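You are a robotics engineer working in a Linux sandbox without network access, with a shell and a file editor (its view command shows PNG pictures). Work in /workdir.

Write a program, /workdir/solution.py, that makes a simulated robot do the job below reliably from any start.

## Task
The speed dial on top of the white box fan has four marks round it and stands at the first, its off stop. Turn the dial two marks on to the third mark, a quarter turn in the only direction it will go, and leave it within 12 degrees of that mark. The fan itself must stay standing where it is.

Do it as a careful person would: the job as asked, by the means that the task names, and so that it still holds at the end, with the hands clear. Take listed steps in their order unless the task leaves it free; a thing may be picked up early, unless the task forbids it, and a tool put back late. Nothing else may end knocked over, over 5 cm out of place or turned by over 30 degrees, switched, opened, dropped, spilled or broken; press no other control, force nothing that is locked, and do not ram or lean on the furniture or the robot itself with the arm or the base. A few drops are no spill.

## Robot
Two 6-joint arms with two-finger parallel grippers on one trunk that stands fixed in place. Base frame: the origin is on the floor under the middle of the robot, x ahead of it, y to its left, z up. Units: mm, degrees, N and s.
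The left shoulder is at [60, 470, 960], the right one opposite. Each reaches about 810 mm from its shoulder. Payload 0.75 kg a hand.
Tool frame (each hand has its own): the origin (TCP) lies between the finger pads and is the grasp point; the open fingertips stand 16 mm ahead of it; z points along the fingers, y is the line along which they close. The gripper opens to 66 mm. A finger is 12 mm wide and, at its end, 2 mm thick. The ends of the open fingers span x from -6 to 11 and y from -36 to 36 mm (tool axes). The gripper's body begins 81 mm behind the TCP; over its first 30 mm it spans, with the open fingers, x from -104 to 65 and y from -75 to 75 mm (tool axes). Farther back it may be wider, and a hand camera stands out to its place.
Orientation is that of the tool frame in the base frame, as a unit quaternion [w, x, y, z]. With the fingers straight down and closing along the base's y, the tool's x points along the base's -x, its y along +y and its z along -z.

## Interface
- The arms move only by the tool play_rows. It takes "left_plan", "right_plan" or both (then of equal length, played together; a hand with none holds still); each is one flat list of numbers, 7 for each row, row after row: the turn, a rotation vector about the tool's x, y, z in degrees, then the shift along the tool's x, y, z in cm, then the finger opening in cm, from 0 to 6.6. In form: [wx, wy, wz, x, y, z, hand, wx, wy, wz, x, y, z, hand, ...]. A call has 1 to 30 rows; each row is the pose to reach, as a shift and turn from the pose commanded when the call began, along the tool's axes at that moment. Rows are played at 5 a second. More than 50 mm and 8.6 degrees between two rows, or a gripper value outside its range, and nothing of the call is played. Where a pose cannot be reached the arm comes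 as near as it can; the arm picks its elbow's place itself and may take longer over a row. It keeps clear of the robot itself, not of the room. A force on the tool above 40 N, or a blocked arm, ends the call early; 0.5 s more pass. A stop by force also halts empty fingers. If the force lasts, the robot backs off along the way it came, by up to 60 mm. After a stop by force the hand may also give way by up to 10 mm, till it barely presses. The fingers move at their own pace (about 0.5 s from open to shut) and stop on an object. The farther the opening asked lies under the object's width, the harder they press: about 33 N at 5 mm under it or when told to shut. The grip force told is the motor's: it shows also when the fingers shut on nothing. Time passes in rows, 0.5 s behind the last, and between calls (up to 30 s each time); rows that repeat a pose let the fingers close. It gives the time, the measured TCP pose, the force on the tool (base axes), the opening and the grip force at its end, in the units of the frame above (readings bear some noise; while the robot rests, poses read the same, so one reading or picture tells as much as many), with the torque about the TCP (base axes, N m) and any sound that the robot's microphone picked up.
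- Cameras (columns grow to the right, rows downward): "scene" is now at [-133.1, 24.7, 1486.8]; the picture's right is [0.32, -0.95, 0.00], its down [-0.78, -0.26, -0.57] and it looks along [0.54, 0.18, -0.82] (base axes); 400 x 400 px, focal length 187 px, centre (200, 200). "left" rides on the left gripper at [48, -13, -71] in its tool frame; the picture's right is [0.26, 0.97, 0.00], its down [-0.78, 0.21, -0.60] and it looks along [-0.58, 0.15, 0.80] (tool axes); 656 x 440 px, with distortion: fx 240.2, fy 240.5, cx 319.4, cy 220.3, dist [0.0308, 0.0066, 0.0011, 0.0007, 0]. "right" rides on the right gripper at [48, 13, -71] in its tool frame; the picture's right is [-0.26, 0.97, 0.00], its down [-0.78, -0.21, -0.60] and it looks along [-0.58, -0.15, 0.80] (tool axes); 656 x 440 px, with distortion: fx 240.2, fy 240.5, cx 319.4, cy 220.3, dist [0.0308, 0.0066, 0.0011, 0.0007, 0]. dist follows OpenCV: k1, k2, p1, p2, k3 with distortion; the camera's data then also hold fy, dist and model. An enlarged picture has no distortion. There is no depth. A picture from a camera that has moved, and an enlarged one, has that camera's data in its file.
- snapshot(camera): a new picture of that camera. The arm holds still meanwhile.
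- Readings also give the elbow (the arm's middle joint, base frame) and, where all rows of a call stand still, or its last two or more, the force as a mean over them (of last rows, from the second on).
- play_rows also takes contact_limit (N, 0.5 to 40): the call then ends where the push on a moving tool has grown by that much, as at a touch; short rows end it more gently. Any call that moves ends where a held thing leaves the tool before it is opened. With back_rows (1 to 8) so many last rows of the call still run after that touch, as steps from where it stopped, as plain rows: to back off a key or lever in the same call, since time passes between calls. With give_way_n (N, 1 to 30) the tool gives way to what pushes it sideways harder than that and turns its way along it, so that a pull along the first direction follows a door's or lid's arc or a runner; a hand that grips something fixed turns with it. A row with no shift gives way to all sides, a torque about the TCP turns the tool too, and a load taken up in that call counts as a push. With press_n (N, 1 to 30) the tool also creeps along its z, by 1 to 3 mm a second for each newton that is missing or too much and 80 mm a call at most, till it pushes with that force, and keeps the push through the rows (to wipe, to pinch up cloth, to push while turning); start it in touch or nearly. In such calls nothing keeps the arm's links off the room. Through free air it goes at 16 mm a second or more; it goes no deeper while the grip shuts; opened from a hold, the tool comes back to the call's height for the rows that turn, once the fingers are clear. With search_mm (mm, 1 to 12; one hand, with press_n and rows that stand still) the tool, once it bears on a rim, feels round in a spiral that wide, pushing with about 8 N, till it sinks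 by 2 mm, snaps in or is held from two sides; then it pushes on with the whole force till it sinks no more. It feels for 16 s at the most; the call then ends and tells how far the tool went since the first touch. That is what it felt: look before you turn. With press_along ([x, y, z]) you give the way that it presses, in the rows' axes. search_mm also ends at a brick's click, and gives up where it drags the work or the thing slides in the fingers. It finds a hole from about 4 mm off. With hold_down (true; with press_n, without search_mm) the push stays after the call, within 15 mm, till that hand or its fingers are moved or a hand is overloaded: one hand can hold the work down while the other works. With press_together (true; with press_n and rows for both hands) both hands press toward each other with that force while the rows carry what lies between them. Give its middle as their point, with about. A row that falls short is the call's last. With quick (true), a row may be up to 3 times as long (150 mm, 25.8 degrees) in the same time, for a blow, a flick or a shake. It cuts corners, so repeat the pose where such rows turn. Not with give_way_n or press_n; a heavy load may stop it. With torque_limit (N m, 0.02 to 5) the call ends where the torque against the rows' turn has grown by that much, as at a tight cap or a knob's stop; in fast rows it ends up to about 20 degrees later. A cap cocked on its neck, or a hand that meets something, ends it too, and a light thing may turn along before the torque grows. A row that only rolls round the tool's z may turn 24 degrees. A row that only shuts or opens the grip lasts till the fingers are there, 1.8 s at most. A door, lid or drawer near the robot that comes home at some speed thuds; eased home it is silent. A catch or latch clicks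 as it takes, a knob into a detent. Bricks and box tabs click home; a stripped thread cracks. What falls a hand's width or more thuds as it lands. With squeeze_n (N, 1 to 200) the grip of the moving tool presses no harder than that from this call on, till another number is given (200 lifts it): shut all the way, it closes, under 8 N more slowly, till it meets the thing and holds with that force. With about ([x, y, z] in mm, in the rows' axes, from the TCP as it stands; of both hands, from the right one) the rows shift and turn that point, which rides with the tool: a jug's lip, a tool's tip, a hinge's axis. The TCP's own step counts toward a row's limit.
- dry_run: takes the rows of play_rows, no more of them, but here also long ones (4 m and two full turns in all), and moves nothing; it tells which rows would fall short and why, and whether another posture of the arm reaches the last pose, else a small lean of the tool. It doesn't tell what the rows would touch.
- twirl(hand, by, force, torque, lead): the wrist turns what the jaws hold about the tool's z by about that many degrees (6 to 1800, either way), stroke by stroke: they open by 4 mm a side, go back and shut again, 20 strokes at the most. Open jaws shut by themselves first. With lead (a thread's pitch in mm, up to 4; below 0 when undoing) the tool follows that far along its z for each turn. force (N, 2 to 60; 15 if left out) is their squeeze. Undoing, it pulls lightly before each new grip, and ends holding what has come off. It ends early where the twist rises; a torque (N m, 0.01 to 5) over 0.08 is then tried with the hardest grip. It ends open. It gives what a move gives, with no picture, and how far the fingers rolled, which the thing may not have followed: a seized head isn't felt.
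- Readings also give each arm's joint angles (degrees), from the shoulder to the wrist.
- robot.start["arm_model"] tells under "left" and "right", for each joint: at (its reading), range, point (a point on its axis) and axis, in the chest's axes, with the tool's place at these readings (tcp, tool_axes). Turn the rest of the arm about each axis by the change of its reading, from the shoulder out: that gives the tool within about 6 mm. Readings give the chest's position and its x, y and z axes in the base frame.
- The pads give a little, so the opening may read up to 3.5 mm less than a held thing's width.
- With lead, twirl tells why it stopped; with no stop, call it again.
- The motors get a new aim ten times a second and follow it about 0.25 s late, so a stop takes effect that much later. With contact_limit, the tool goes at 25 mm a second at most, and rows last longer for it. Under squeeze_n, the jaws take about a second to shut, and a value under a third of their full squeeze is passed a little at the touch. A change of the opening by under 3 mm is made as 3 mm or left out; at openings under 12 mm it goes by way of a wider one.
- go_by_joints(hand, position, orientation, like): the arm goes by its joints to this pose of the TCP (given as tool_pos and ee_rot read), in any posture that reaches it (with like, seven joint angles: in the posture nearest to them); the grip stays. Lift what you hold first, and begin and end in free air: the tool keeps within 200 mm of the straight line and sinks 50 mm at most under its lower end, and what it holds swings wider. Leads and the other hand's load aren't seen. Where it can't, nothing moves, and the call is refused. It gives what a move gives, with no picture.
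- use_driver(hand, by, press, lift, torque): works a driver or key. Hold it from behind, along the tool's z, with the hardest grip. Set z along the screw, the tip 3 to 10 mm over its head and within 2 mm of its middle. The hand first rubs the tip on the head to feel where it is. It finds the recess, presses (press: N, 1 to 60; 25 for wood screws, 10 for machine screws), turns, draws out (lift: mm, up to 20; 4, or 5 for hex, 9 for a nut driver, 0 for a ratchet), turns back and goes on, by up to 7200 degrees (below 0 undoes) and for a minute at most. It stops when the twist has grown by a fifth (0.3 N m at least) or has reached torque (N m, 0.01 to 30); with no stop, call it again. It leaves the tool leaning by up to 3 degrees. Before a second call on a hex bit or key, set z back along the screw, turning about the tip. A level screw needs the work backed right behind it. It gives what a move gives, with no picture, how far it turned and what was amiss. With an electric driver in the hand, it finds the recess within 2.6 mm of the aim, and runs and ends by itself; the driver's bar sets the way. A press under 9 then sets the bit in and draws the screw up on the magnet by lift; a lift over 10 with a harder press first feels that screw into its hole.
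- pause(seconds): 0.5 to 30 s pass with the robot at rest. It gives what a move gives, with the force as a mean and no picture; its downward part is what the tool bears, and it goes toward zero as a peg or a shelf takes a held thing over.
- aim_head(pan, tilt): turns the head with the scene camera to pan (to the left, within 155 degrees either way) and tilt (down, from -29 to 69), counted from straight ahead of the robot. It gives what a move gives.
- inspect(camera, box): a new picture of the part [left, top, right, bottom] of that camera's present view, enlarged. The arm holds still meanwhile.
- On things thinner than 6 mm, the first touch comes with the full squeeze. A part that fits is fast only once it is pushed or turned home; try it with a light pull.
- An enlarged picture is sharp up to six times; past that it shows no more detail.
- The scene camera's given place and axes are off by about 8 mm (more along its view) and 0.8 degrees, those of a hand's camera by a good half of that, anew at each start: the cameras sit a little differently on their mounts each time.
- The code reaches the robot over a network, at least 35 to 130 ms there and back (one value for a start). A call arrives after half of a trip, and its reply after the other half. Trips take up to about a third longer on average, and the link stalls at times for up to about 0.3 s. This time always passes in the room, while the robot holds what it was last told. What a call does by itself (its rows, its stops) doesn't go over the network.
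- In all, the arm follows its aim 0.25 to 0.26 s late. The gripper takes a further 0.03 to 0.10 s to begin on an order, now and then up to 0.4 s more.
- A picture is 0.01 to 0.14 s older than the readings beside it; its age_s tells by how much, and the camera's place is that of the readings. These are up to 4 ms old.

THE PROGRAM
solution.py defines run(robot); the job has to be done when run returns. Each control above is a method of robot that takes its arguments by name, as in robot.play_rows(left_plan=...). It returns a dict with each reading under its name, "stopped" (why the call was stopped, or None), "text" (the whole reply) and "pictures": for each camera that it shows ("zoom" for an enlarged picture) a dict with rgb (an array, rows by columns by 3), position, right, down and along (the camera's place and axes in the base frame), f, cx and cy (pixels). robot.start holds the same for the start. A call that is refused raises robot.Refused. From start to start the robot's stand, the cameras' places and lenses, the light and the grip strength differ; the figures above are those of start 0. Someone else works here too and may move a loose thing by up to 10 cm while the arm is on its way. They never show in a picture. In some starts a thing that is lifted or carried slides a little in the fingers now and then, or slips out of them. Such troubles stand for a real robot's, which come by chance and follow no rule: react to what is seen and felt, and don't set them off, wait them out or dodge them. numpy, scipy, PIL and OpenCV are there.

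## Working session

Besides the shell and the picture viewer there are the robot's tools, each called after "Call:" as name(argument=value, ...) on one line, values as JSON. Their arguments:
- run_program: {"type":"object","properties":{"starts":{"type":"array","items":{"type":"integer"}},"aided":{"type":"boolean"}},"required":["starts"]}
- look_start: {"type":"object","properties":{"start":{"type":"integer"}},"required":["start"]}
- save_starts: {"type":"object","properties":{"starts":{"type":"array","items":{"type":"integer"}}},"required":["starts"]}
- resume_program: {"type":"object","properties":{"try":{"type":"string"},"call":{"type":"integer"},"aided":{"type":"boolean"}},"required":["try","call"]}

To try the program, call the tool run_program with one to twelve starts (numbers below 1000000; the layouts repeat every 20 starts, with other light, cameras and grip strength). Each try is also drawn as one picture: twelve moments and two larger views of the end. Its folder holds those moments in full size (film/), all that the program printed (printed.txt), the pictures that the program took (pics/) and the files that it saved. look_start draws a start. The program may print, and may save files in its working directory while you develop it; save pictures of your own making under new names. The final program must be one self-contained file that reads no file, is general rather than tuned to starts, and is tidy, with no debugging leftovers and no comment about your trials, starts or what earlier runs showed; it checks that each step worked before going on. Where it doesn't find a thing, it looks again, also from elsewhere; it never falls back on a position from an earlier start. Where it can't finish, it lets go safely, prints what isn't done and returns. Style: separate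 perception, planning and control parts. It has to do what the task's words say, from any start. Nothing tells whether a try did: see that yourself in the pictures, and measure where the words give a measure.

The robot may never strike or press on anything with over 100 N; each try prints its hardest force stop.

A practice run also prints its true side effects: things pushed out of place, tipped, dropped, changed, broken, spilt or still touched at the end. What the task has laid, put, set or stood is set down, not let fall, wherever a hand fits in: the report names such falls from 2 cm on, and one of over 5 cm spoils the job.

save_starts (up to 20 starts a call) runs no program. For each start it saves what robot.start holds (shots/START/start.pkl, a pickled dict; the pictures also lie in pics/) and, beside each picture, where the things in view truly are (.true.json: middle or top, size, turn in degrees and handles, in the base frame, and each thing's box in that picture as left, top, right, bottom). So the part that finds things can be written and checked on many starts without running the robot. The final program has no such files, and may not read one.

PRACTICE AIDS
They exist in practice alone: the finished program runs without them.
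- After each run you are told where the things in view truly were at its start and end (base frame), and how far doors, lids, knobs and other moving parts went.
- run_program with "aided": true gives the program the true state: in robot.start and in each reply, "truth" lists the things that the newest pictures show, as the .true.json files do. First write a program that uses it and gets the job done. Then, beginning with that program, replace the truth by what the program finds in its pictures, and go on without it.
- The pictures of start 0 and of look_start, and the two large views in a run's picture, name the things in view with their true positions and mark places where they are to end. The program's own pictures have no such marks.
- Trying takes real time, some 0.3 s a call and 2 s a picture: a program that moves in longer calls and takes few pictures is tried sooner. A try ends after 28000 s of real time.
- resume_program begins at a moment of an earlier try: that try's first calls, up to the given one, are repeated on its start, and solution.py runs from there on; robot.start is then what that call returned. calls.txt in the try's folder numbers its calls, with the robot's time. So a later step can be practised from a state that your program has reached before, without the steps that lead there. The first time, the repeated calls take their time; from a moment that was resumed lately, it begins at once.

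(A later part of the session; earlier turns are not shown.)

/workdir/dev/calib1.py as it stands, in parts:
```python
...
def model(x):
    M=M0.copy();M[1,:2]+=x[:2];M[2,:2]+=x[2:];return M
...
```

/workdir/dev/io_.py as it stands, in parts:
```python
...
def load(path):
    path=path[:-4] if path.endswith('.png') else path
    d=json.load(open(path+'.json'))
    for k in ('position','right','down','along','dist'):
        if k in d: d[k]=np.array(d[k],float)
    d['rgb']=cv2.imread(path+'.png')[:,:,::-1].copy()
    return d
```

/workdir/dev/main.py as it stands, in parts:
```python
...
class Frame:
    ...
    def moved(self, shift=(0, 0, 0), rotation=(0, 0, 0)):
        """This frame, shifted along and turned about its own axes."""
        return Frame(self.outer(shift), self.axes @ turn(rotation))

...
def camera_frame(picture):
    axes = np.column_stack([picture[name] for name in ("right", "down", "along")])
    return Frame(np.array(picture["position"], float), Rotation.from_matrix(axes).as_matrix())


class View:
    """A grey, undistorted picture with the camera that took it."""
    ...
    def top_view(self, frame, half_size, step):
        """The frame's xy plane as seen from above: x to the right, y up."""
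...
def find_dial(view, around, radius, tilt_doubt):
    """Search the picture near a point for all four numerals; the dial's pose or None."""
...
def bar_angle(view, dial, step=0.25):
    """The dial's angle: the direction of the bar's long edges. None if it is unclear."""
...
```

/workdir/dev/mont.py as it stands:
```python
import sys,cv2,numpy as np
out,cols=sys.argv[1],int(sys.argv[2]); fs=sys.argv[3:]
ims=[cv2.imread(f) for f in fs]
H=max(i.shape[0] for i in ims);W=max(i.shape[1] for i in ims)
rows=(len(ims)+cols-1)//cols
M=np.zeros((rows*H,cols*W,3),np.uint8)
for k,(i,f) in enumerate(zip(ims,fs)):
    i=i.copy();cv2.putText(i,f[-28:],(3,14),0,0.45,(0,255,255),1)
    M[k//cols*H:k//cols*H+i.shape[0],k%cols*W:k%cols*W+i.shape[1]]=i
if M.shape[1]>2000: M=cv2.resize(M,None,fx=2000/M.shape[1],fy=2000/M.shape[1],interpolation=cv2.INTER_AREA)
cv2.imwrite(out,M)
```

```bash
cd /workdir; cat dev/main.py dev/wrap.py > solution.py; cat > dev/an1.py <<'E'
import pickle, sys, numpy as np
from scipy.spatial.transform import Rotation as R
from scipy.optimize import least_squares
def fk(model, q):
    Rm=np.eye(3); t=np.zeros(3)
    for p,a,at,qq in zip(model['point'],model['axis'],model['at'],q):
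        a=np.array(a,float); p=np.array(p,float)
        if not a.any(): continue
        Ri=R.from_rotvec(a/np.linalg.norm(a)*(qq-at),degrees=True).as_matrix()
        t=t+Rm@(p-Ri@p); Rm=Rm@Ri
    return Rm@np.array(model['tcp'])+t+[0,0,960], Rm@np.array(model['tool_axes']).T
def ik(model,pos,axes,q0):
    def f(q):
        p,A=fk(model,q); return np.r_[p-pos, 200*R.from_matrix(A@axes.T).as_rotvec(), 1e-3*(q[2])]
    return least_squares(f,np.array(q0,float)).x
if __name__=="__main__":
    d=pickle.load(open(sys.argv[1],'rb')); m=d['start']['arm_model']['left']
    np.set_printoptions(precision=1,suppress=True,linewidth=200,sign=' ',floatmode='fixed')
    for r in d['rec']:
        qc=ik(m,*r['cmd'],r['J']); qm=ik(m,*r['pose'],r['J'])
        e=(r['pose'][0]-r['cmd'][0])@r['cmd'][1]
        print(f"{r['t']:6.1f} {r['tag']:>6}", 'e_tool',e,'qc',qc[[1,3,5]],'dq',(qm-qc)[[0,1,3,4,5,6]],'F',np.array(r['F']).round(0))
E
python dev/an1.py runs/007_start22/exp.pkl
```

```text
   4.6    150 e_tool [ 1.1 -0.5 -1.3] qc [ 38.3  44.0  78.9] dq [ 0.1  0.3 -0.8  0.1  0.6 -0.2] F [-22.0  17.0  -9.0]
   6.2  pause e_tool [ 0.9 -0.7 -1.4] qc [ 38.3  44.0  78.9] dq [ 0.1  0.3 -0.9  0.1  0.7 -0.2] F [-19.0  16.0  -8.0]
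   7.7  pause e_tool [ 0.9 -0.9 -1.4] qc [ 38.3  44.0  78.9] dq [ 0.1  0.2 -0.7  0.1  0.5 -0.2] F [-18.0  14.0  -7.0]
   9.3  pause e_tool [ 0.8 -1.0 -1.5] qc [ 38.3  44.0  78.9] dq [ 0.1  0.2 -0.8  0.1  0.5 -0.2] F [-15.0  12.0  -6.0]
  11.9     80 e_tool [ 0.8 -1.9 -5.5] qc [ 44.5  45.6  71.2] dq [ 0.0 -0.1 -0.9  0.1  0.9 -0.1] F [ 4.0 -3.0  6.0]
  13.5  pause e_tool [ 0.5 -1.4 -5.1] qc [ 44.5  45.6  71.2] dq [ 0.0 -0.2 -0.5  0.1  0.7 -0.2] F [ 2.0 -1.0  5.0]
  15.1  pause e_tool [ 0.4 -1.3 -4.5] qc [ 44.5  45.6  71.2] dq [ 0.0 -0.2 -0.5  0.1  0.6 -0.2] F [ 0.0 -1.0  5.0]
  16.6  pause e_tool [ 0.3 -1.1 -4.0] qc [ 44.5  45.6  71.2] dq [ 0.0 -0.1 -0.7  0.1  0.7 -0.2] F [ 0.0 -0.0  4.0]
  18.2  pause e_tool [ 0.4 -0.7 -3.5] qc [ 44.5  45.6  71.2] dq [ 0.0 -0.2 -0.4  0.1  0.6 -0.2] F [-0.0  1.0  4.0]
  19.8  pause e_tool [ 0.4 -0.6 -3.2] qc [ 44.5  45.6  71.2] dq [-0.0  0.0 -0.7  0.1  0.8 -0.2] F [-2.0  2.0  4.0]
  21.4  pause e_tool [ 0.4 -0.4 -2.9] qc [ 44.5  45.6  71.2] dq [-0.0 -0.0 -0.5  0.1  0.7 -0.2] F [-2.0  2.0  3.0]
  22.6     75 e_tool [ 0.2  0.5 -2.0] qc [ 45.0  45.5  70.8] dq [-0.0  0.2 -0.8  0.1  1.1 -0.1] F [-20.0  16.0  -4.0]
  23.8     70 e_tool [ 0.2  0.5 -1.6] qc [ 45.6  45.4  70.3] dq [ 0.0  0.3 -1.0  0.0  1.3 -0.1] F [-19.0  14.0  -2.0]
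  25.0     65 e_tool [ 0.2  0.3 -1.1] qc [ 46.1  45.3  69.9] dq [ 0.0  0.5 -1.2  0.0  1.3 -0.1] F [-19.0  16.0  -3.0]
  26.2     60 e_tool [ 0.2  0.0 -1.6] qc [ 46.7  45.1  69.5] dq [-0.0  0.4 -1.1  0.1  1.2 -0.1] F [-14.0  12.0   0.0]
  27.4     65 e_tool [ 0.2 -0.4  3.2] qc [ 46.1  45.3  69.9] dq [ 0.0  1.1 -1.5  0.0  1.0 -0.0] F [-16.0  13.0  -4.0]
  28.6     70 e_tool [ 0.4  1.3  8.3] qc [ 45.6  45.4  70.3] dq [ 0.0  1.7 -1.7  0.0  1.1  0.0] F [-2.0  2.0 -3.0]
  29.8     75 e_tool [  0.4   3.3  13.7] qc [ 45.0  45.5  70.8] dq [ 0.0  2.1 -1.4 -0.0  0.8 -0.0] F [ 15.0 -11.0  -0.0]
  30.9     80 e_tool [  0.7   4.7  18.5] qc [ 44.5  45.6  71.2] dq [-0.0  2.6 -1.6  0.2  0.8 -0.1] F [ 12.0 -10.0  -3.0]
  32.1     85 e_tool [  0.3   5.1  20.8] qc [ 43.9  45.7  71.7] dq [-0.0  2.7 -1.4  0.2  0.5 -0.1] F [ 23.0 -17.0  -1.0]
  33.3     90 e_tool [  0.2   5.1  19.3] qc [ 43.4  45.7  72.1] dq [-0.0  2.5 -1.2  0.2  0.5 -0.1] F [ 22.0 -19.0   1.0]
  34.5     95 e_tool [  0.4   5.8  20.1] qc [ 42.9  45.7  72.6] dq [-0.0  2.4 -0.9  0.1  0.4  0.0] F [ 18.0 -14.0  -2.0]
  35.7    100 e_tool [  0.3   6.5  21.5] qc [ 42.4  45.7  73.1] dq [-0.0  2.6 -1.0  0.1  0.6 -0.0] F [12.0 -8.0 -4.0]
  36.9     95 e_tool [  0.4   5.9  16.0] qc [ 42.9  45.7  72.6] dq [-0.0  2.1 -1.1  0.2  1.1 -0.0] F [10.0 -8.0  0.0]
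  38.1     90 e_tool [  0.5   4.4  10.6] qc [ 43.4  45.7  72.1] dq [ 0.0  1.5 -1.0 -0.0  1.1 -0.0] F [ 2.0 -1.0 -0.0]
  39.3     85 e_tool [ 0.6  2.4  6.1] qc [ 43.9  45.7  71.7] dq [ 0.0  1.0 -0.9  0.0  0.9  0.0] F [ 14.0 -10.0   5.0]
  40.4     80 e_tool [ 0.5  1.0  1.3] qc [ 44.5  45.6  71.2] dq [ 0.0  0.7 -1.1  0.0  1.2  0.0] F [-2.0  3.0  2.0]
  41.6     75 e_tool [ 0.8  0.4 -2.3] qc [ 45.0  45.5  70.8] dq [ 0.1  0.3 -1.1 -0.0  1.4  0.1] F [-19.0  15.0  -2.0]
  42.8     70 e_tool [ 0.8 -0.1 -2.2] qc [ 45.6  45.4  70.3] dq [ 0.1  0.3 -1.1  0.0  1.3  0.1] F [-18.0  14.0  -2.0]
  44.0     65 e_tool [ 0.7 -0.1 -1.4] qc [ 46.1  45.3  69.9] dq [ 0.1  0.5 -1.4 -0.0  1.5  0.1] F [-19.0  15.0  -4.0]
  45.2     60 e_tool [ 0.7 -1.1 -2.9] qc [ 46.7  45.1  69.5] dq [ 0.1  0.4 -1.4 -0.0  1.4 -0.0] F [-8.0  6.0  1.0]
  46.8  pause e_tool [ 0.8 -1.1 -2.7] qc [ 46.7  45.1  69.5] dq [ 0.1  0.4 -1.5 -0.0  1.4 -0.0] F [-8.0  5.0  2.0]
  48.3  pause e_tool [ 0.8 -1.2 -2.5] qc [ 46.7  45.1  69.5] dq [ 0.1  0.5 -1.5 -0.0  1.4 -0.0] F [-8.0  7.0  2.0]
  49.9  pause e_tool [ 0.8 -1.1 -2.1] qc [ 46.7  45.1  69.5] dq [ 0.1  0.5 -1.5 -0.0  1.3 -0.0] F [-7.0  6.0  2.0]
  51.1     y3 e_tool [ 1.0 -0.7  2.9] qc [ 45.8  47.0  68.5] dq [ 0.1  1.2 -1.9 -0.0  1.3  0.1] F [12.0 -7.0  5.0]
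  52.3     y6 e_tool [  1.2   3.3  11.4] qc [ 44.9  48.8  67.6] dq [ 0.1  2.0 -1.7  0.0  1.3  0.0] F [ 19.0 -15.0   2.0]
  53.5     y9 e_tool [  1.4   6.2  18.8] qc [ 44.1  50.5  66.7] dq [ 0.1  2.8 -1.9  0.0  1.4 -0.0] F [ 25.0 -20.0   1.0]
  54.7    y12 e_tool [  1.4   6.6  19.6] qc [ 43.3  52.1  65.9] dq [ 0.1  2.8 -1.7  0.0  1.2 -0.0] F [ 18.0 -14.0  -1.0]
  55.9     y9 e_tool [  1.3   6.1  15.3] qc [ 44.1  50.5  66.7] dq [ 0.1  2.0 -0.9 -0.0  0.8  0.1] F [-7.0  5.0 -6.0]
  57.0     y6 e_tool [ 1.2  3.0  8.0] qc [ 44.9  48.8  67.6] dq [ 0.1  1.2 -0.9 -0.0  0.8  0.1] F [-13.0  11.0  -6.0]
  58.2     y3 e_tool [ 1.0  0.5  1.1] qc [ 45.8  47.0  68.5] dq [ 0.1  0.4 -0.6  0.1  0.6 -0.1] F [-19.0  16.0  -5.0]
  59.4     y0 e_tool [ 1.0  0.1 -1.4] qc [ 46.7  45.1  69.5] dq [ 0.1  0.1 -0.4  0.0  0.6  0.0] F [-22.0  18.0  -5.0]
  60.6    y-3 e_tool [ 0.8 -0.5 -1.7] qc [ 47.7  43.1  70.5] dq [ 0.1  0.2 -0.8  0.0  0.8 -0.0] F [-22.0  18.0  -4.0]
  61.8    y-6 e_tool [ 0.8 -0.7 -1.4] qc [ 48.7  40.9  71.6] dq [ 0.1  0.4 -1.1  0.0  0.9 -0.0] F [-23.0  18.0  -5.0]
  63.0    y-9 e_tool [ 0.8 -1.0 -0.7] qc [ 49.8  38.6  72.8] dq [ 0.1  0.6 -1.4  0.0  1.0 -0.0] F [-24.0  20.0  -5.0]
  64.2   y-12 e_tool [ 0.7 -1.1 -0.9] qc [ 51.1  36.1  74.1] dq [ 0.1  0.8 -1.7  0.0  1.2 -0.0] F [-23.0  20.0  -5.0]
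  65.3    y-9 e_tool [ 0.8 -0.9  3.1] qc [ 49.8  38.6  72.8] dq [ 0.1  1.8 -3.2  0.0  2.1  0.1] F [ 12.0 -10.0   5.0]
  66.5    y-6 e_tool [  0.6   3.8  13.6] qc [ 48.7  40.9  71.6] dq [ 0.1  2.5 -2.5 -0.1  1.7  0.0] F [ 21.0 -17.0   4.0]
  67.7    y-3 e_tool [  0.9   8.0  20.6] qc [ 47.7  43.1  70.5] dq [ 0.1  2.8 -1.5 -0.0  1.2  0.1] F [ 26.0 -22.0   1.0]
  68.9     y0 e_tool [  0.8   7.0  20.5] qc [ 46.7  45.1  69.5] dq [ 0.1  2.9 -1.7 -0.1  1.1  0.1] F [ 23.0 -18.0   1.0]
  70.5  pause e_tool [  0.8   6.9  20.2] qc [ 46.7  45.1  69.5] dq [ 0.1  2.8 -1.7 -0.1  1.1  0.1] F [ 23.0 -17.0  -1.0]
  72.1  pause e_tool [  1.0   6.8  19.9] qc [ 46.7  45.1  69.5] dq [ 0.1  2.7 -1.6 -0.0  1.0  0.1] F [ 19.0 -15.0   0.0]
  73.6  pause e_tool [  1.0   6.6  19.6] qc [ 46.7  45.1  69.5] dq [ 0.1  2.7 -1.6 -0.0  1.1  0.1] F [ 18.0 -15.0  -0.0]
  74.8     x3 e_tool [-0.6  6.5 19.1] qc [ 46.7  45.1  69.5] dq [-0.1  2.8 -1.8  0.2  1.3 -0.1] F [ 13.0 -10.0  -2.0]
  76.0     x6 e_tool [-0.6  6.0 18.6] qc [ 46.7  45.1  69.5] dq [-0.1  2.8 -1.9  0.2  1.2 -0.3] F [ 3.0 -3.0 -5.0]
  77.2     x9 e_tool [-0.5  6.1 18.2] qc [ 46.7  45.2  69.5] dq [-0.1  2.6 -1.6  0.1  1.1 -0.1] F [ 21.0 -17.0   0.0]
  78.4     x6 e_tool [  1.9   6.1  18.1] qc [ 46.7  45.1  69.5] dq [ 0.1  2.6 -1.6  0.0  1.1  0.1] F [ 23.0 -19.0   1.0]
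  79.6     x3 e_tool [  2.5   6.0  17.7] qc [ 46.7  45.1  69.5] dq [ 0.2  2.7 -1.9 -0.0  1.4  0.1] F [ 14.0 -12.0  -1.0]
  80.8     x0 e_tool [  2.0   6.4  17.8] qc [ 46.7  45.1  69.5] dq [ 0.2  2.6 -1.7 -0.0  1.3  0.1] F [ 22.0 -19.0   0.0]
  82.0    x-3 e_tool [  0.6   7.9  19.0] qc [ 46.7  45.0  69.5] dq [ 0.1  2.4 -1.0 -0.1  0.9  0.1] F [ 26.0 -21.0   2.0]
  83.1    x-6 e_tool [  0.7   7.6  18.8] qc [ 46.8  45.0  69.6] dq [ 0.1  2.4 -1.1 -0.1  1.0  0.1] F [10.0 -7.0 -2.0]
  84.3    x-3 e_tool [-2.0  7.4 18.3] qc [ 46.7  45.0  69.5] dq [-0.2  2.5 -1.3 -0.0  1.1 -0.1] F [ 5.0 -3.0 -5.0]
  85.5     x0 e_tool [-1.4  7.1 17.7] qc [ 46.7  45.1  69.5] dq [-0.2  2.4 -1.3  0.2  1.1 -0.2] F [ 18.0 -14.0  -0.0]
  87.7    110 e_tool [  1.3   6.2  20.6] qc [ 41.5  45.6  74.2] dq [ 0.1  2.0  0.1  0.0 -0.3  0.0] F [ 20.0 -16.0   1.0]
  89.3  pause e_tool [  1.4   6.3  20.3] qc [ 41.5  45.6  74.2] dq [ 0.1  2.1 -0.2  0.1  0.0  0.0] F [ 18.0 -13.0   0.0]
  92.3     60 e_tool [ 1.2 -1.0 -2.7] qc [ 46.7  45.1  69.5] dq [ 0.1  0.6 -1.7  0.0  1.7 -0.0] F [-11.0   8.0   0.0]
  93.8  pause e_tool [ 1.2 -1.0 -2.5] qc [ 46.7  45.1  69.5] dq [ 0.1  0.6 -1.8  0.0  1.7 -0.0] F [-10.0   8.0   0.0]
  95.4  pause e_tool [ 1.1 -1.2 -2.3] qc [ 46.7  45.1  69.5] dq [ 0.1  0.5 -1.5 -0.0  1.4  0.0] F [-10.0   8.0   1.0]
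  97.6    110 e_tool [  1.0   5.3  20.9] qc [ 41.5  45.6  74.2] dq [ 0.1  2.8 -1.5  0.1  0.9  0.0] F [ 9.0 -8.0 -4.0]
  99.2  pause e_tool [  1.0   5.2  20.4] qc [ 41.5  45.6  74.2] dq [ 0.1  2.8 -1.6  0.1  1.0  0.0] F [10.0 -7.0 -4.0]
 102.2     60 e_tool [ 1.3  0.9 -2.1] qc [ 46.7  45.1  69.5] dq [ 0.1  0.1 -0.7 -0.0  1.2  0.1] F [-19.0  16.0  -2.0]
 103.8  pause e_tool [ 1.3  0.6 -2.2] qc [ 46.7  45.1  69.5] dq [ 0.1  0.1 -0.7  0.0  1.1  0.1] F [-17.0  15.0  -1.0]
 105.3  pause e_tool [ 1.4  0.3 -2.2] qc [ 46.7  45.1  69.5] dq [ 0.1  0.2 -0.9  0.0  1.2  0.1] F [-16.0  12.0  -1.0]
 107.5    110 e_tool [  1.2   6.2  20.7] qc [ 41.5  45.6  74.2] dq [ 0.1  2.8 -1.5  0.1  1.2  0.1] F [ 4.0 -4.0 -6.0]
 109.1  pause e_tool [  1.4   5.7  20.1] qc [ 41.5  45.6  74.2] dq [ 0.1  2.7 -1.5  0.0  1.1  0.1] F [ 6.0 -4.0 -5.0]
 112.1     60 e_tool [ 1.3 -1.4 -3.8] qc [ 46.7  45.1  69.5] dq [ 0.1  0.1 -1.0 -0.0  1.0  0.1] F [-3.0  2.0  4.0]
 113.7  pause e_tool [ 1.3 -1.4 -3.5] qc [ 46.7  45.1  69.5] dq [ 0.1  0.1 -0.9 -0.0  0.9  0.1] F [-4.0  2.0  3.0]
 115.2  pause e_tool [ 1.1 -1.0 -3.0] qc [ 46.7  45.1  69.5] dq [ 0.1  0.2 -1.1  0.0  1.1  0.0] F [-4.0  3.0  2.0]
```

```bash
cd /workdir; cat > dev/an2.py <<'E'
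import re, glob, pickle, numpy as np, sys
sys.path.insert(0,'dev')
from an1 import fk
m=pickle.load(open('shots/13/start.pkl','rb'))['arm_model']['left']
for f in sorted(glob.glob(sys.argv[1])):
    best=[];mx=0
    for l in open(f):
        g=re.match(r'([\d.]+) l .* P (\[.*?\]) F (\[.*?\]) Tz .* J (\[.*?\])',l)
        if not g: continue
        P,F,J=(np.array(eval(g.group(i))) for i in (2,3,4))
        bend=np.radians(J[3]-11.2)
        arm=305.8*300*np.sin(bend)/np.sqrt(305.8**2+300**2+2*305.8*300*np.cos(bend))
        if J[3]<70: best.append((np.linalg.norm(F)*arm/1000,np.linalg.norm(F),J[3]))
    b=np.array(best)
    print(f, 'first tau %.2f'%b[0,0],'max tau %.2f'%b[:,0].max(),'maxF %.0f'%b[:,1].max(),'minJ4 %.0f'%b[:,2].min())
E
python dev/an2.py 'runs/00[56]_start*/log.txt'; python dev/an1.py runs/007_start13/exp.pkl | awk 'NR%1==0' | cut -c1-150 | sed -n '1p;5p;12,16p;20,23p;40,48p;66,80p'; python dev/an1.py runs/007_start15/exp.pkl | cut -c1-150 | sed -n '1p;5p;12,31p;66,80p'
```

```text
runs/005_start0/log.txt first tau 2.49 max tau 2.49 maxF 31 minJ4 42
runs/005_start2/log.txt first tau 2.13 max tau 2.35 maxF 29 minJ4 38
runs/006_start13/log.txt first tau 2.93 max tau 3.04 maxF 37 minJ4 38
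runs/006_start14/log.txt first tau 2.88 max tau 2.88 maxF 32 minJ4 41
runs/006_start15/log.txt first tau 2.29 max tau 2.72 maxF 34 minJ4 40
runs/006_start16/log.txt first tau 2.43 max tau 2.47 maxF 31 minJ4 39
runs/006_start17/log.txt first tau 2.42 max tau 2.42 maxF 31 minJ4 41
runs/006_start18/log.txt first tau 2.55 max tau 2.70 maxF 36 minJ4 39
runs/006_start19/log.txt first tau 2.01 max tau 2.74 maxF 33 minJ4 40
runs/006_start22/log.txt first tau 2.34 max tau 2.78 maxF 35 minJ4 37
runs/006_start25/log.txt first tau 2.51 max tau 3.00 maxF 36 minJ4 39
   4.6    150 e_tool [ 2.1  0.3 -2.7] qc [ 39.3  41.9  81.1] dq [ 0.1 -0.1 -0.3  0.2  0.4 -0.1] F [-22.0  21.0 -11.0]
  12.2     80 e_tool [ 1.3 -2.2 -6.6] qc [ 44.9  44.5  72.9] dq [ 0.1 -0.3 -0.7  0.2  0.7 -0.0] F [-1.0  0.0  5.0]
  23.5     75 e_tool [ 0.6 -0.9 -4.4] qc [ 45.4  44.4  72.4] dq [ 0.0 -0.1 -0.7  0.1  0.8  0.0] F [-8.0  8.0  1.0]
  24.8     70 e_tool [ 0.4 -0.3 -4.2] qc [ 46.0  44.4  71.9] dq [-0.0 -0.3 -0.2  0.1  0.5  0.0] F [-13.0  12.0  -0.0]
  26.1     65 e_tool [ 0.4  0.5 -3.3] qc [ 46.5  44.3  71.5] dq [-0.0 -0.1 -0.5  0.1  1.0 -0.0] F [-18.0  19.0  -3.0]
  27.3     60 e_tool [ 0.3 -0.2 -3.9] qc [ 47.1  44.1  71.0] dq [-0.0 -0.2 -0.3  0.1  0.7 -0.0] F [-17.0  16.0  -2.0]
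  28.6     65 e_tool [ 0.3 -0.2  1.2] qc [ 46.5  44.3  71.5] dq [-0.0  0.4 -0.5  0.1  0.3 -0.0] F [ 1.0 -2.0  2.0]
  33.6     85 e_tool [-0.1  6.3 20.1] qc [ 44.4  44.5  73.4] dq [-0.0  2.3 -0.7  0.2  0.3 -0.1] F [ 18.0 -18.0  -2.0]
  34.9     90 e_tool [-0.1  7.3 21.8] qc [ 44.0  44.4  73.9] dq [-0.0  2.4 -0.5  0.2  0.3 -0.2] F [ 7.0 -6.0 -6.0]
  36.1     95 e_tool [-0.1  8.2 23.3] qc [ 43.5  44.4  74.4] dq [-0.0  2.6 -0.6  0.2  0.6 -0.2] F [-2.0  1.0 -9.0]
  37.4    100 e_tool [-0.1  7.5 23.8] qc [ 43.0  44.3  74.9] dq [-0.0  2.7 -0.7  0.2  0.5 -0.2] F [ 0.0  1.0 -9.0]
  60.1     y6 e_tool [-0.4  4.3  6.3] qc [ 45.2  47.9  69.1] dq [-0.1  0.5  0.3  0.2  0.2 -0.2] F [-15.0  15.0  -6.0]
  61.3     y3 e_tool [ 0.4  0.9 -1.8] qc [ 46.1  46.1  70.1] dq [ 0.0 -0.3  0.3  0.1  0.2 -0.0] F [-21.0  22.0  -5.0]
  62.6     y0 e_tool [ 0.6  0.3 -2.9] qc [ 47.1  44.1  71.0] dq [ 0.0 -0.2 -0.1  0.1  0.5  0.0] F [-23.0  22.0  -6.0]
  63.8    y-3 e_tool [ 0.7  0.0 -2.8] qc [ 48.1  42.1  72.1] dq [ 0.0 -0.1 -0.3  0.1  0.6  0.0] F [-24.0  24.0  -6.0]
  65.1    y-6 e_tool [ 1.0 -0.1 -2.7] qc [ 49.1  39.9  73.2] dq [ 0.1 -0.1 -0.4  0.1  0.6  0.0] F [-25.0  24.0  -6.0]
  66.3    y-9 e_tool [ 1.2  0.1 -2.4] qc [ 50.3  37.5  74.4] dq [ 0.1 -0.1 -0.3  0.1  0.5  0.1] F [-24.0  24.0  -7.0]
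  67.6   y-12 e_tool [ 1.2 -0.5 -2.7] qc [ 51.6  34.9  75.8] dq [ 0.1  0.2 -0.9  0.1  0.9 -0.0] F [-26.0  24.0  -6.0]
  68.8    y-9 e_tool [ 0.6  3.1  9.6] qc [ 50.3  37.5  74.4] dq [ 0.1  1.7 -1.5  0.1  1.0 -0.0] F [ 20.0 -21.0   5.0]
  70.1    y-6 e_tool [  0.3   6.7  19.1] qc [ 49.1  39.9  73.2] dq [ 0.0  2.5 -1.3  0.1  0.9 -0.1] F [ 28.0 -27.0   2.0]
  97.1     60 e_tool [ 0.0 -2.3 -6.7] qc [ 47.1  44.1  71.0] dq [-0.1 -0.5 -0.3  0.2  0.4 -0.1] F [ 5.0 -5.0  7.0]
  98.8  pause e_tool [-0.2 -1.8 -6.2] qc [ 47.1  44.1  71.0] dq [-0.1 -0.5 -0.3  0.2  0.4 -0.1] F [ 4.0 -4.0  5.0]
 100.4  pause e_tool [-0.3 -1.4 -5.4] qc [ 47.1  44.1  71.0] dq [-0.1 -0.6  0.1  0.2  0.2 -0.2] F [ 3.0 -1.0  5.0]
 102.6    110 e_tool [-0.2  7.4 20.9] qc [ 42.2  44.1  76.0] dq [-0.0  2.2 -0.2  0.2  0.4 -0.0] F [-4.0  3.0 -8.0]
 104.3  pause e_tool [-0.1  7.0 19.7] qc [ 42.2  44.1  76.0] dq [-0.0  2.1 -0.2  0.2  0.4 -0.0] F [-1.0  2.0 -9.0]
 107.3     60 e_tool [-0.0 -0.8 -5.7] qc [ 47.1  44.1  71.0] dq [-0.1 -0.3 -0.5  0.2  0.8 -0.0] F [-8.0  9.0  1.0]
 109.0  pause e_tool [ 0.1 -0.9 -5.4] qc [ 47.1  44.1  71.0] dq [-0.0 -0.3 -0.5  0.2  0.8 -0.0] F [-8.0  8.0  1.0]
 110.6  pause e_tool [ 0.2 -0.9 -5.1] qc [ 47.1  44.1  71.0] dq [-0.0 -0.3 -0.5  0.2  0.8 -0.0] F [-7.0  8.0  1.0]
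 112.9    110 e_tool [  0.0   5.8  19.8] qc [ 42.2  44.1  76.0] dq [ 0.0  2.0 -0.1  0.1 -0.1  0.1] F [ 15.0 -15.0  -2.0]
 114.5  pause e_tool [  0.0   5.9  19.2] qc [ 42.2  44.1  76.0] dq [ 0.0  1.9  0.0  0.1 -0.1  0.1] F [ 8.0 -7.0 -4.0]
 117.6     60 e_tool [ 0.3 -0.4 -3.7] qc [ 47.1  44.1  71.0] dq [-0.0 -0.1 -0.6  0.2  0.8  0.1] F [-15.0  16.0  -2.0]
 119.3  pause e_tool [ 0.4 -0.6 -3.6] qc [ 47.1  44.1  71.0] dq [-0.0 -0.0 -0.7  0.2  0.9  0.1] F [-13.0  13.0  -0.0]
 121.0  pause e_tool [ 0.3 -0.8 -3.6] qc [ 47.1  44.1  71.0] dq [-0.0  0.1 -0.9  0.2  1.0  0.1] F [-12.0  13.0  -0.0]
   3.8    150 e_tool [ 0.2 11.7 -6.8] qc [  54.3   11.2  110.6] dq [-0.0 -3.1  4.4 -0.0 -0.3 -2.5] F [-8.0  7.0 -1.0]
  11.3     80 e_tool [  0.6  13.7  16.8] qc [ 48.5  35.9  92.9] dq [-0.1 -2.1  7.3  0.2 -2.7 -2.4] F [ 26.0 -20.0   2.0]
  22.5     75 e_tool [  0.5  13.2  11.7] qc [ 48.4  37.0  91.8] dq [-0.0 -2.5  7.1  0.1 -2.7 -2.4] F [ 22.0 -18.0   3.0]
  23.8     70 e_tool [  0.6  12.6   8.2] qc [ 48.3  38.1  90.8] dq [-0.0 -2.6  6.4  0.1 -2.3 -2.4] F [ 19.0 -15.0   3.0]
  25.0     65 e_tool [  0.6  13.0   7.8] qc [ 48.3  39.1  89.9] dq [-0.0 -2.6  6.4  0.1 -2.2 -2.4] F [ 2.0 -1.0 -2.0]
  26.3     60 e_tool [  0.4  12.4   6.0] qc [ 48.4  40.0  88.9] dq [-0.0 -2.5  5.9  0.0 -1.9 -2.4] F [ 18.0 -13.0   3.0]
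  27.5     65 e_tool [  0.8  13.5  10.8] qc [ 48.3  39.1  89.9] dq [ 0.0 -2.6  6.9  0.0 -2.7 -2.3] F [-1.0  1.0 -6.0]
  28.8     70 e_tool [  0.7  13.9  12.5] qc [ 48.3  38.1  90.8] dq [ 0.0 -2.5  7.2  0.0 -2.7 -2.4] F [-2.0  2.0 -7.0]
  30.0     75 e_tool [  0.8  14.1  12.5] qc [ 48.4  37.0  91.8] dq [-0.0 -2.6  7.4  0.1 -2.7 -2.4] F [-3.0  3.0 -7.0]
  31.2     80 e_tool [  0.9  14.2  13.0] qc [ 48.5  35.9  92.9] dq [-0.0 -2.9  7.9  0.1 -3.0 -2.4] F [-3.0  2.0 -7.0]
  32.5     85 e_tool [  0.9  13.5  11.6] qc [ 48.6  34.7  94.0] dq [ 0.0 -3.0  7.9  0.1 -3.0 -2.3] F [-6.0  3.0 -7.0]
  33.7     90 e_tool [  0.9  13.6  10.4] qc [ 48.8  33.4  95.1] dq [ 0.0 -3.2  8.1  0.1 -3.0 -2.4] F [-5.0  4.0 -7.0]
  34.9     95 e_tool [  0.8  12.9   8.4] qc [ 49.1  31.9  96.3] dq [ 0.0 -3.5  8.3  0.1 -3.2 -2.5] F [-7.0  6.0 -7.0]
  36.2    100 e_tool [  0.8  12.3   5.3] qc [ 49.4  30.3  97.6] dq [ 0.0 -3.9  8.4 -0.0 -3.2 -2.4] F [-11.0   9.0  -7.0]
  37.4     95 e_tool [  0.6  11.3   1.2] qc [ 49.1  31.9  96.3] dq [ 0.0 -3.5  7.0  0.0 -2.4 -2.4] F [ 15.0 -11.0   5.0]
  38.7     90 e_tool [  0.8  11.9   5.0] qc [ 48.8  33.4  95.1] dq [ 0.0 -3.3  7.3 -0.0 -2.6 -2.3] F [ 18.0 -14.0   5.0]
  39.9     85 e_tool [  0.9  12.9   7.3] qc [ 48.6  34.7  94.0] dq [ 0.1 -3.2  7.4 -0.0 -2.7 -2.3] F [ 20.0 -15.0   4.0]
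  41.1     80 e_tool [  0.8  12.4   5.7] qc [ 48.5  35.9  92.9] dq [ 0.0 -3.0  6.7  0.0 -2.3 -2.3] F [ 18.0 -14.0   3.0]
  42.4     75 e_tool [  0.7  12.1   4.6] qc [ 48.4  37.0  91.8] dq [ 0.0 -2.9  6.5 -0.0 -2.2 -2.3] F [ 19.0 -14.0   4.0]
  43.6     70 e_tool [  0.6  12.1   4.6] qc [ 48.3  38.1  90.8] dq [ 0.0 -2.8  6.3 -0.0 -2.1 -2.3] F [ 17.0 -12.0   3.0]
  44.9     65 e_tool [  0.6  12.1   3.5] qc [ 48.3  39.1  89.9] dq [-0.0 -2.9  6.1  0.0 -2.0 -2.4] F [ 16.0 -13.0   4.0]
  46.1     60 e_tool [  0.9  12.5   3.1] qc [ 48.4  40.0  88.9] dq [ 0.0 -2.9  6.1  0.0 -2.0 -2.3] F [ 16.0 -13.0   3.0]
  95.2     60 e_tool [  0.3  13.0   7.0] qc [ 48.4  40.0  88.9] dq [ 0.0 -2.4  6.0 -0.1 -1.9 -2.4] F [ 18.0 -14.0   3.0]
  96.8  pause e_tool [  0.3  13.1   7.0] qc [ 48.4  40.0  88.9] dq [ 0.0 -2.5  6.1 -0.1 -1.9 -2.5] F [ 17.0 -13.0   3.0]
  98.4  pause e_tool [  0.3  13.2   6.9] qc [ 48.4  40.0  88.9] dq [ 0.0 -2.5  6.1 -0.1 -1.9 -2.5] F [ 15.0 -13.0   1.0]
 100.6    110 e_tool [  0.5  11.9   1.2] qc [  50.4   26.5  100.4] dq [-0.0 -5.0  9.7  0.1 -3.9 -2.6] F [-14.0  12.0  -7.0]
 102.3  pause e_tool [  0.5  11.8   0.9] qc [  50.4   26.5  100.4] dq [-0.0 -4.9  9.5  0.1 -3.8 -2.6] F [-11.0  10.0  -5.0]
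 105.3     60 e_tool [  0.2  13.8   7.7] qc [ 48.4  40.0  88.9] dq [-0.0 -2.5  6.3 -0.0 -1.9 -2.5] F [ 20.0 -14.0   3.0]
 106.9  pause e_tool [  0.3  13.9   7.6] qc [ 48.4  40.0  88.9] dq [-0.0 -2.5  6.3 -0.0 -1.9 -2.5] F [ 18.0 -13.0   2.0]
 108.6  pause e_tool [  0.3  14.0   7.5] qc [ 48.4  40.0  88.9] dq [-0.0 -2.8  6.7 -0.1 -2.3 -2.5] F [ 16.0 -12.0   1.0]
 110.8    110 e_tool [ 0.5 11.6 -2.2] qc [  50.4   26.5  100.4] dq [ 0.0 -5.1  9.4  0.0 -3.7 -2.6] F [-17.0  14.0  -8.0]
 112.5  pause e_tool [ 0.5 11.5 -2.4] qc [  50.4   26.5  100.4] dq [ 0.0 -5.1  9.2  0.0 -3.6 -2.6] F [-15.0  12.0  -6.0]
 115.5     60 e_tool [  0.4  12.8   5.0] qc [ 48.4  40.0  88.9] dq [-0.0 -2.7  6.0  0.0 -1.9 -2.5] F [11.0 -8.0  1.0]
 117.1  pause e_tool [  0.5  12.9   4.9] qc [ 48.4  40.0  88.9] dq [-0.0 -2.7  6.1  0.0 -1.9 -2.5] F [10.0 -7.0  1.0]
 118.8  pause e_tool [  0.5  12.9   4.8] qc [ 48.4  40.0  88.9] dq [-0.0 -2.7  6.0  0.0 -1.9 -2.5] F [ 9.0 -6.0  1.0]
```

```bash
cd /workdir; ls runs/006_start22/pics | grep png | tail -8; python dev/mont.py /tmp/m.png 2 $(ls runs/006_start22/pics/*zoom*.png | tail -4)
```

```text
054_zoom.png
056_zoom.png
059_zoom.png
061_zoom.png
070_zoom.png
072_zoom.png
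075_zoom.png
077_zoom.png
```

View /tmp/m.png

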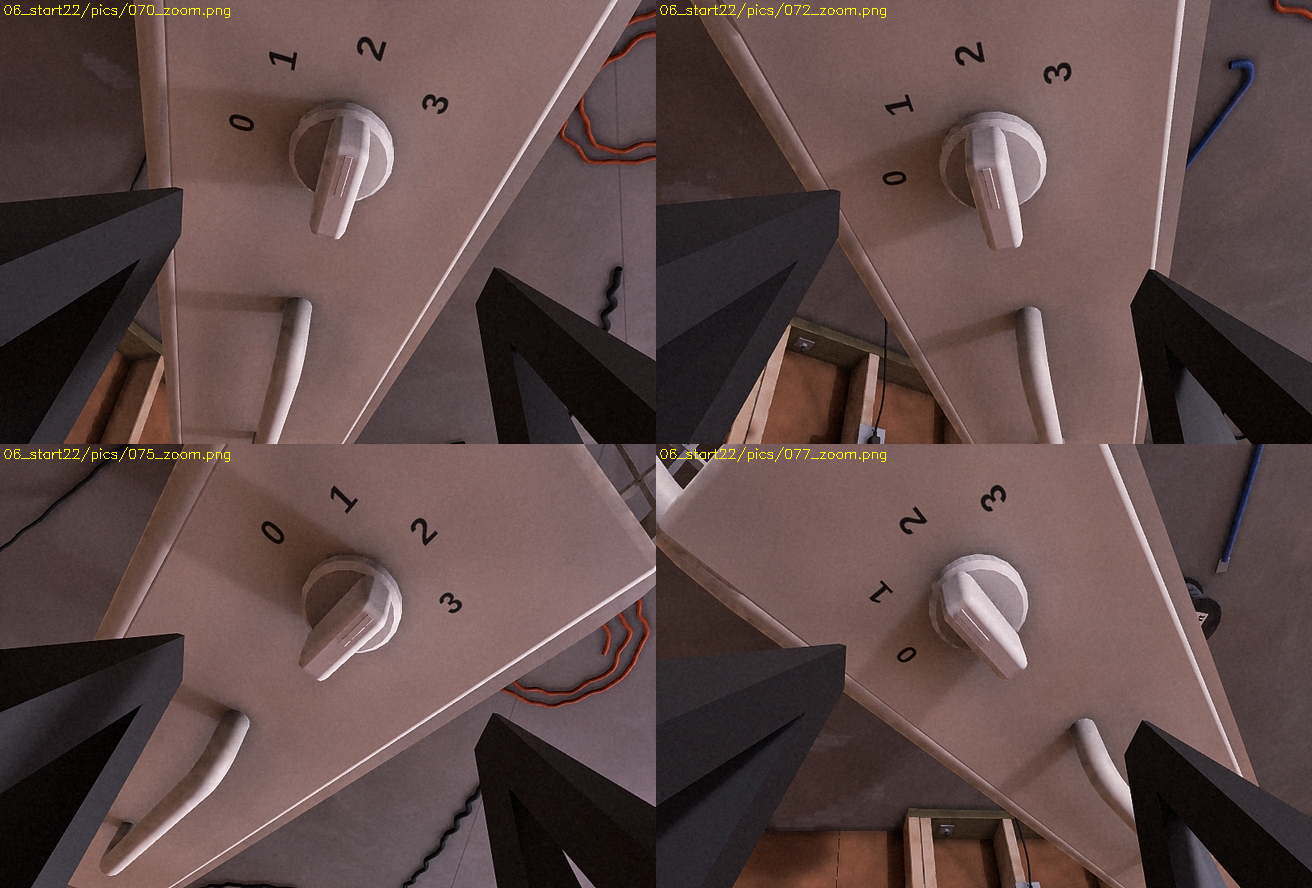

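```bash
cd /workdir; cat dev/io_.py; cat runs/006_start22/pics/070_zoom.json | head -c 700; echo; cat > dev/test5.py <<'E'
import sys, json, numpy as np, cv2
sys.path[:0]=['/workdir/dev']
import main as S
from PIL import Image
from scipy import ndimage
def load(f):
    j=json.load(open(f[:-4]+'.json')); j['rgb']=np.array(Image.open(f).convert('RGB')); return j
tiles=[]
for f in sys.argv[1:]:
    p=load(f); v=S.View(p,S.camera_frame(p))
    d=S.find_dial(v,np.array([554,80,836.]),70,4.0)
    step=.25
    def st(angle):
        top = v.top_view(d.moved([0, 0, S.BAR_TOP - 2], [0, 0, -angle]), 12, step)
        slope = ndimage.gaussian_filter(np.log(np.maximum(top, 0) + 10), 1.3, order=(0, 1)) / step
        return np.sum(np.tanh(slope / 0.05).mean(axis=0) ** 4)
    A=np.arange(-22.,158); sc=ndimage.gaussian_filter1d([st(a) for a in A],1.5,mode='wrap')
    sur=np.percentile(v.top_view(d,30,1.0),70)
    print(f, S.bar_angle(v,d), A[sc.argmax()], (v.top_view(d.moved([0,0,25]),10,.5)<.4*sur).mean(), sc[::10].round(1), sc.max())
    tiles.append(cv2.resize(v.top_view(d.moved([0,0,23],[0,0,-90]),12,.25),None,fx=3,fy=3))
Image.fromarray(np.clip(np.hstack(tiles),0,255).astype('uint8')).save('/tmp/m.png')
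E
python dev/test5.py runs/006_start22/pics/07[0257]_zoom.png
```

```text
import json,cv2,numpy as np
def load(path):
    path=path[:-4] if path.endswith('.png') else path
    d=json.load(open(path+'.json'))
    for k in ('position','right','down','along','dist'):
        if k in d: d[k]=np.array(d[k],float)
    d['rgb']=cv2.imread(path+'.png')[:,:,::-1].copy()
    return d
{"position": [488.5, 120.6, 971.8], "right": [0.4356, 0.8984, -0.0556], "down": [0.6029, -0.2453, 0.7591], "along": [0.6684, -0.3642, -0.6485], "f": 479.4, "cx": 353.9, "cy": 321.1, "age_s": 0.053}
runs/006_start22/pics/070_zoom.png None 90.0 0.044021415823914334 [ 0.3  0.2  0.1  0.   0.1  0.3  0.5  0.5  0.7  0.9  2.4 17.7  2.8  1.1
  0.6  0.8  0.8  0.5] 20.808445
runs/006_start22/pics/072_zoom.png None 90.0 0.03509815585960738 [ 0.7  0.5  0.1  0.   0.1  0.2  0.4  0.5  0.8  1.   2.3 16.8  4.1  0.8
  0.8  0.7  1.   0.8] 19.212027
runs/006_start22/pics/075_zoom.png None 90.0 0.03271861986912552 [ 0.2  0.2  0.1  0.   0.2  0.2  0.3  0.4  0.8  2.7  2.6 15.5  4.2  0.8
  0.6  0.4  0.5  0.4] 18.363914
runs/006_start22/pics/077_zoom.png 90.0 90.0 0.021415823914336704 [ 0.5  0.4  0.2  0.1  0.1  0.1  0.2  0.3  0.7  1.4  2.6 15.4  5.4  1.
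  0.8  1.1  1.   0.7] 16.781654
```

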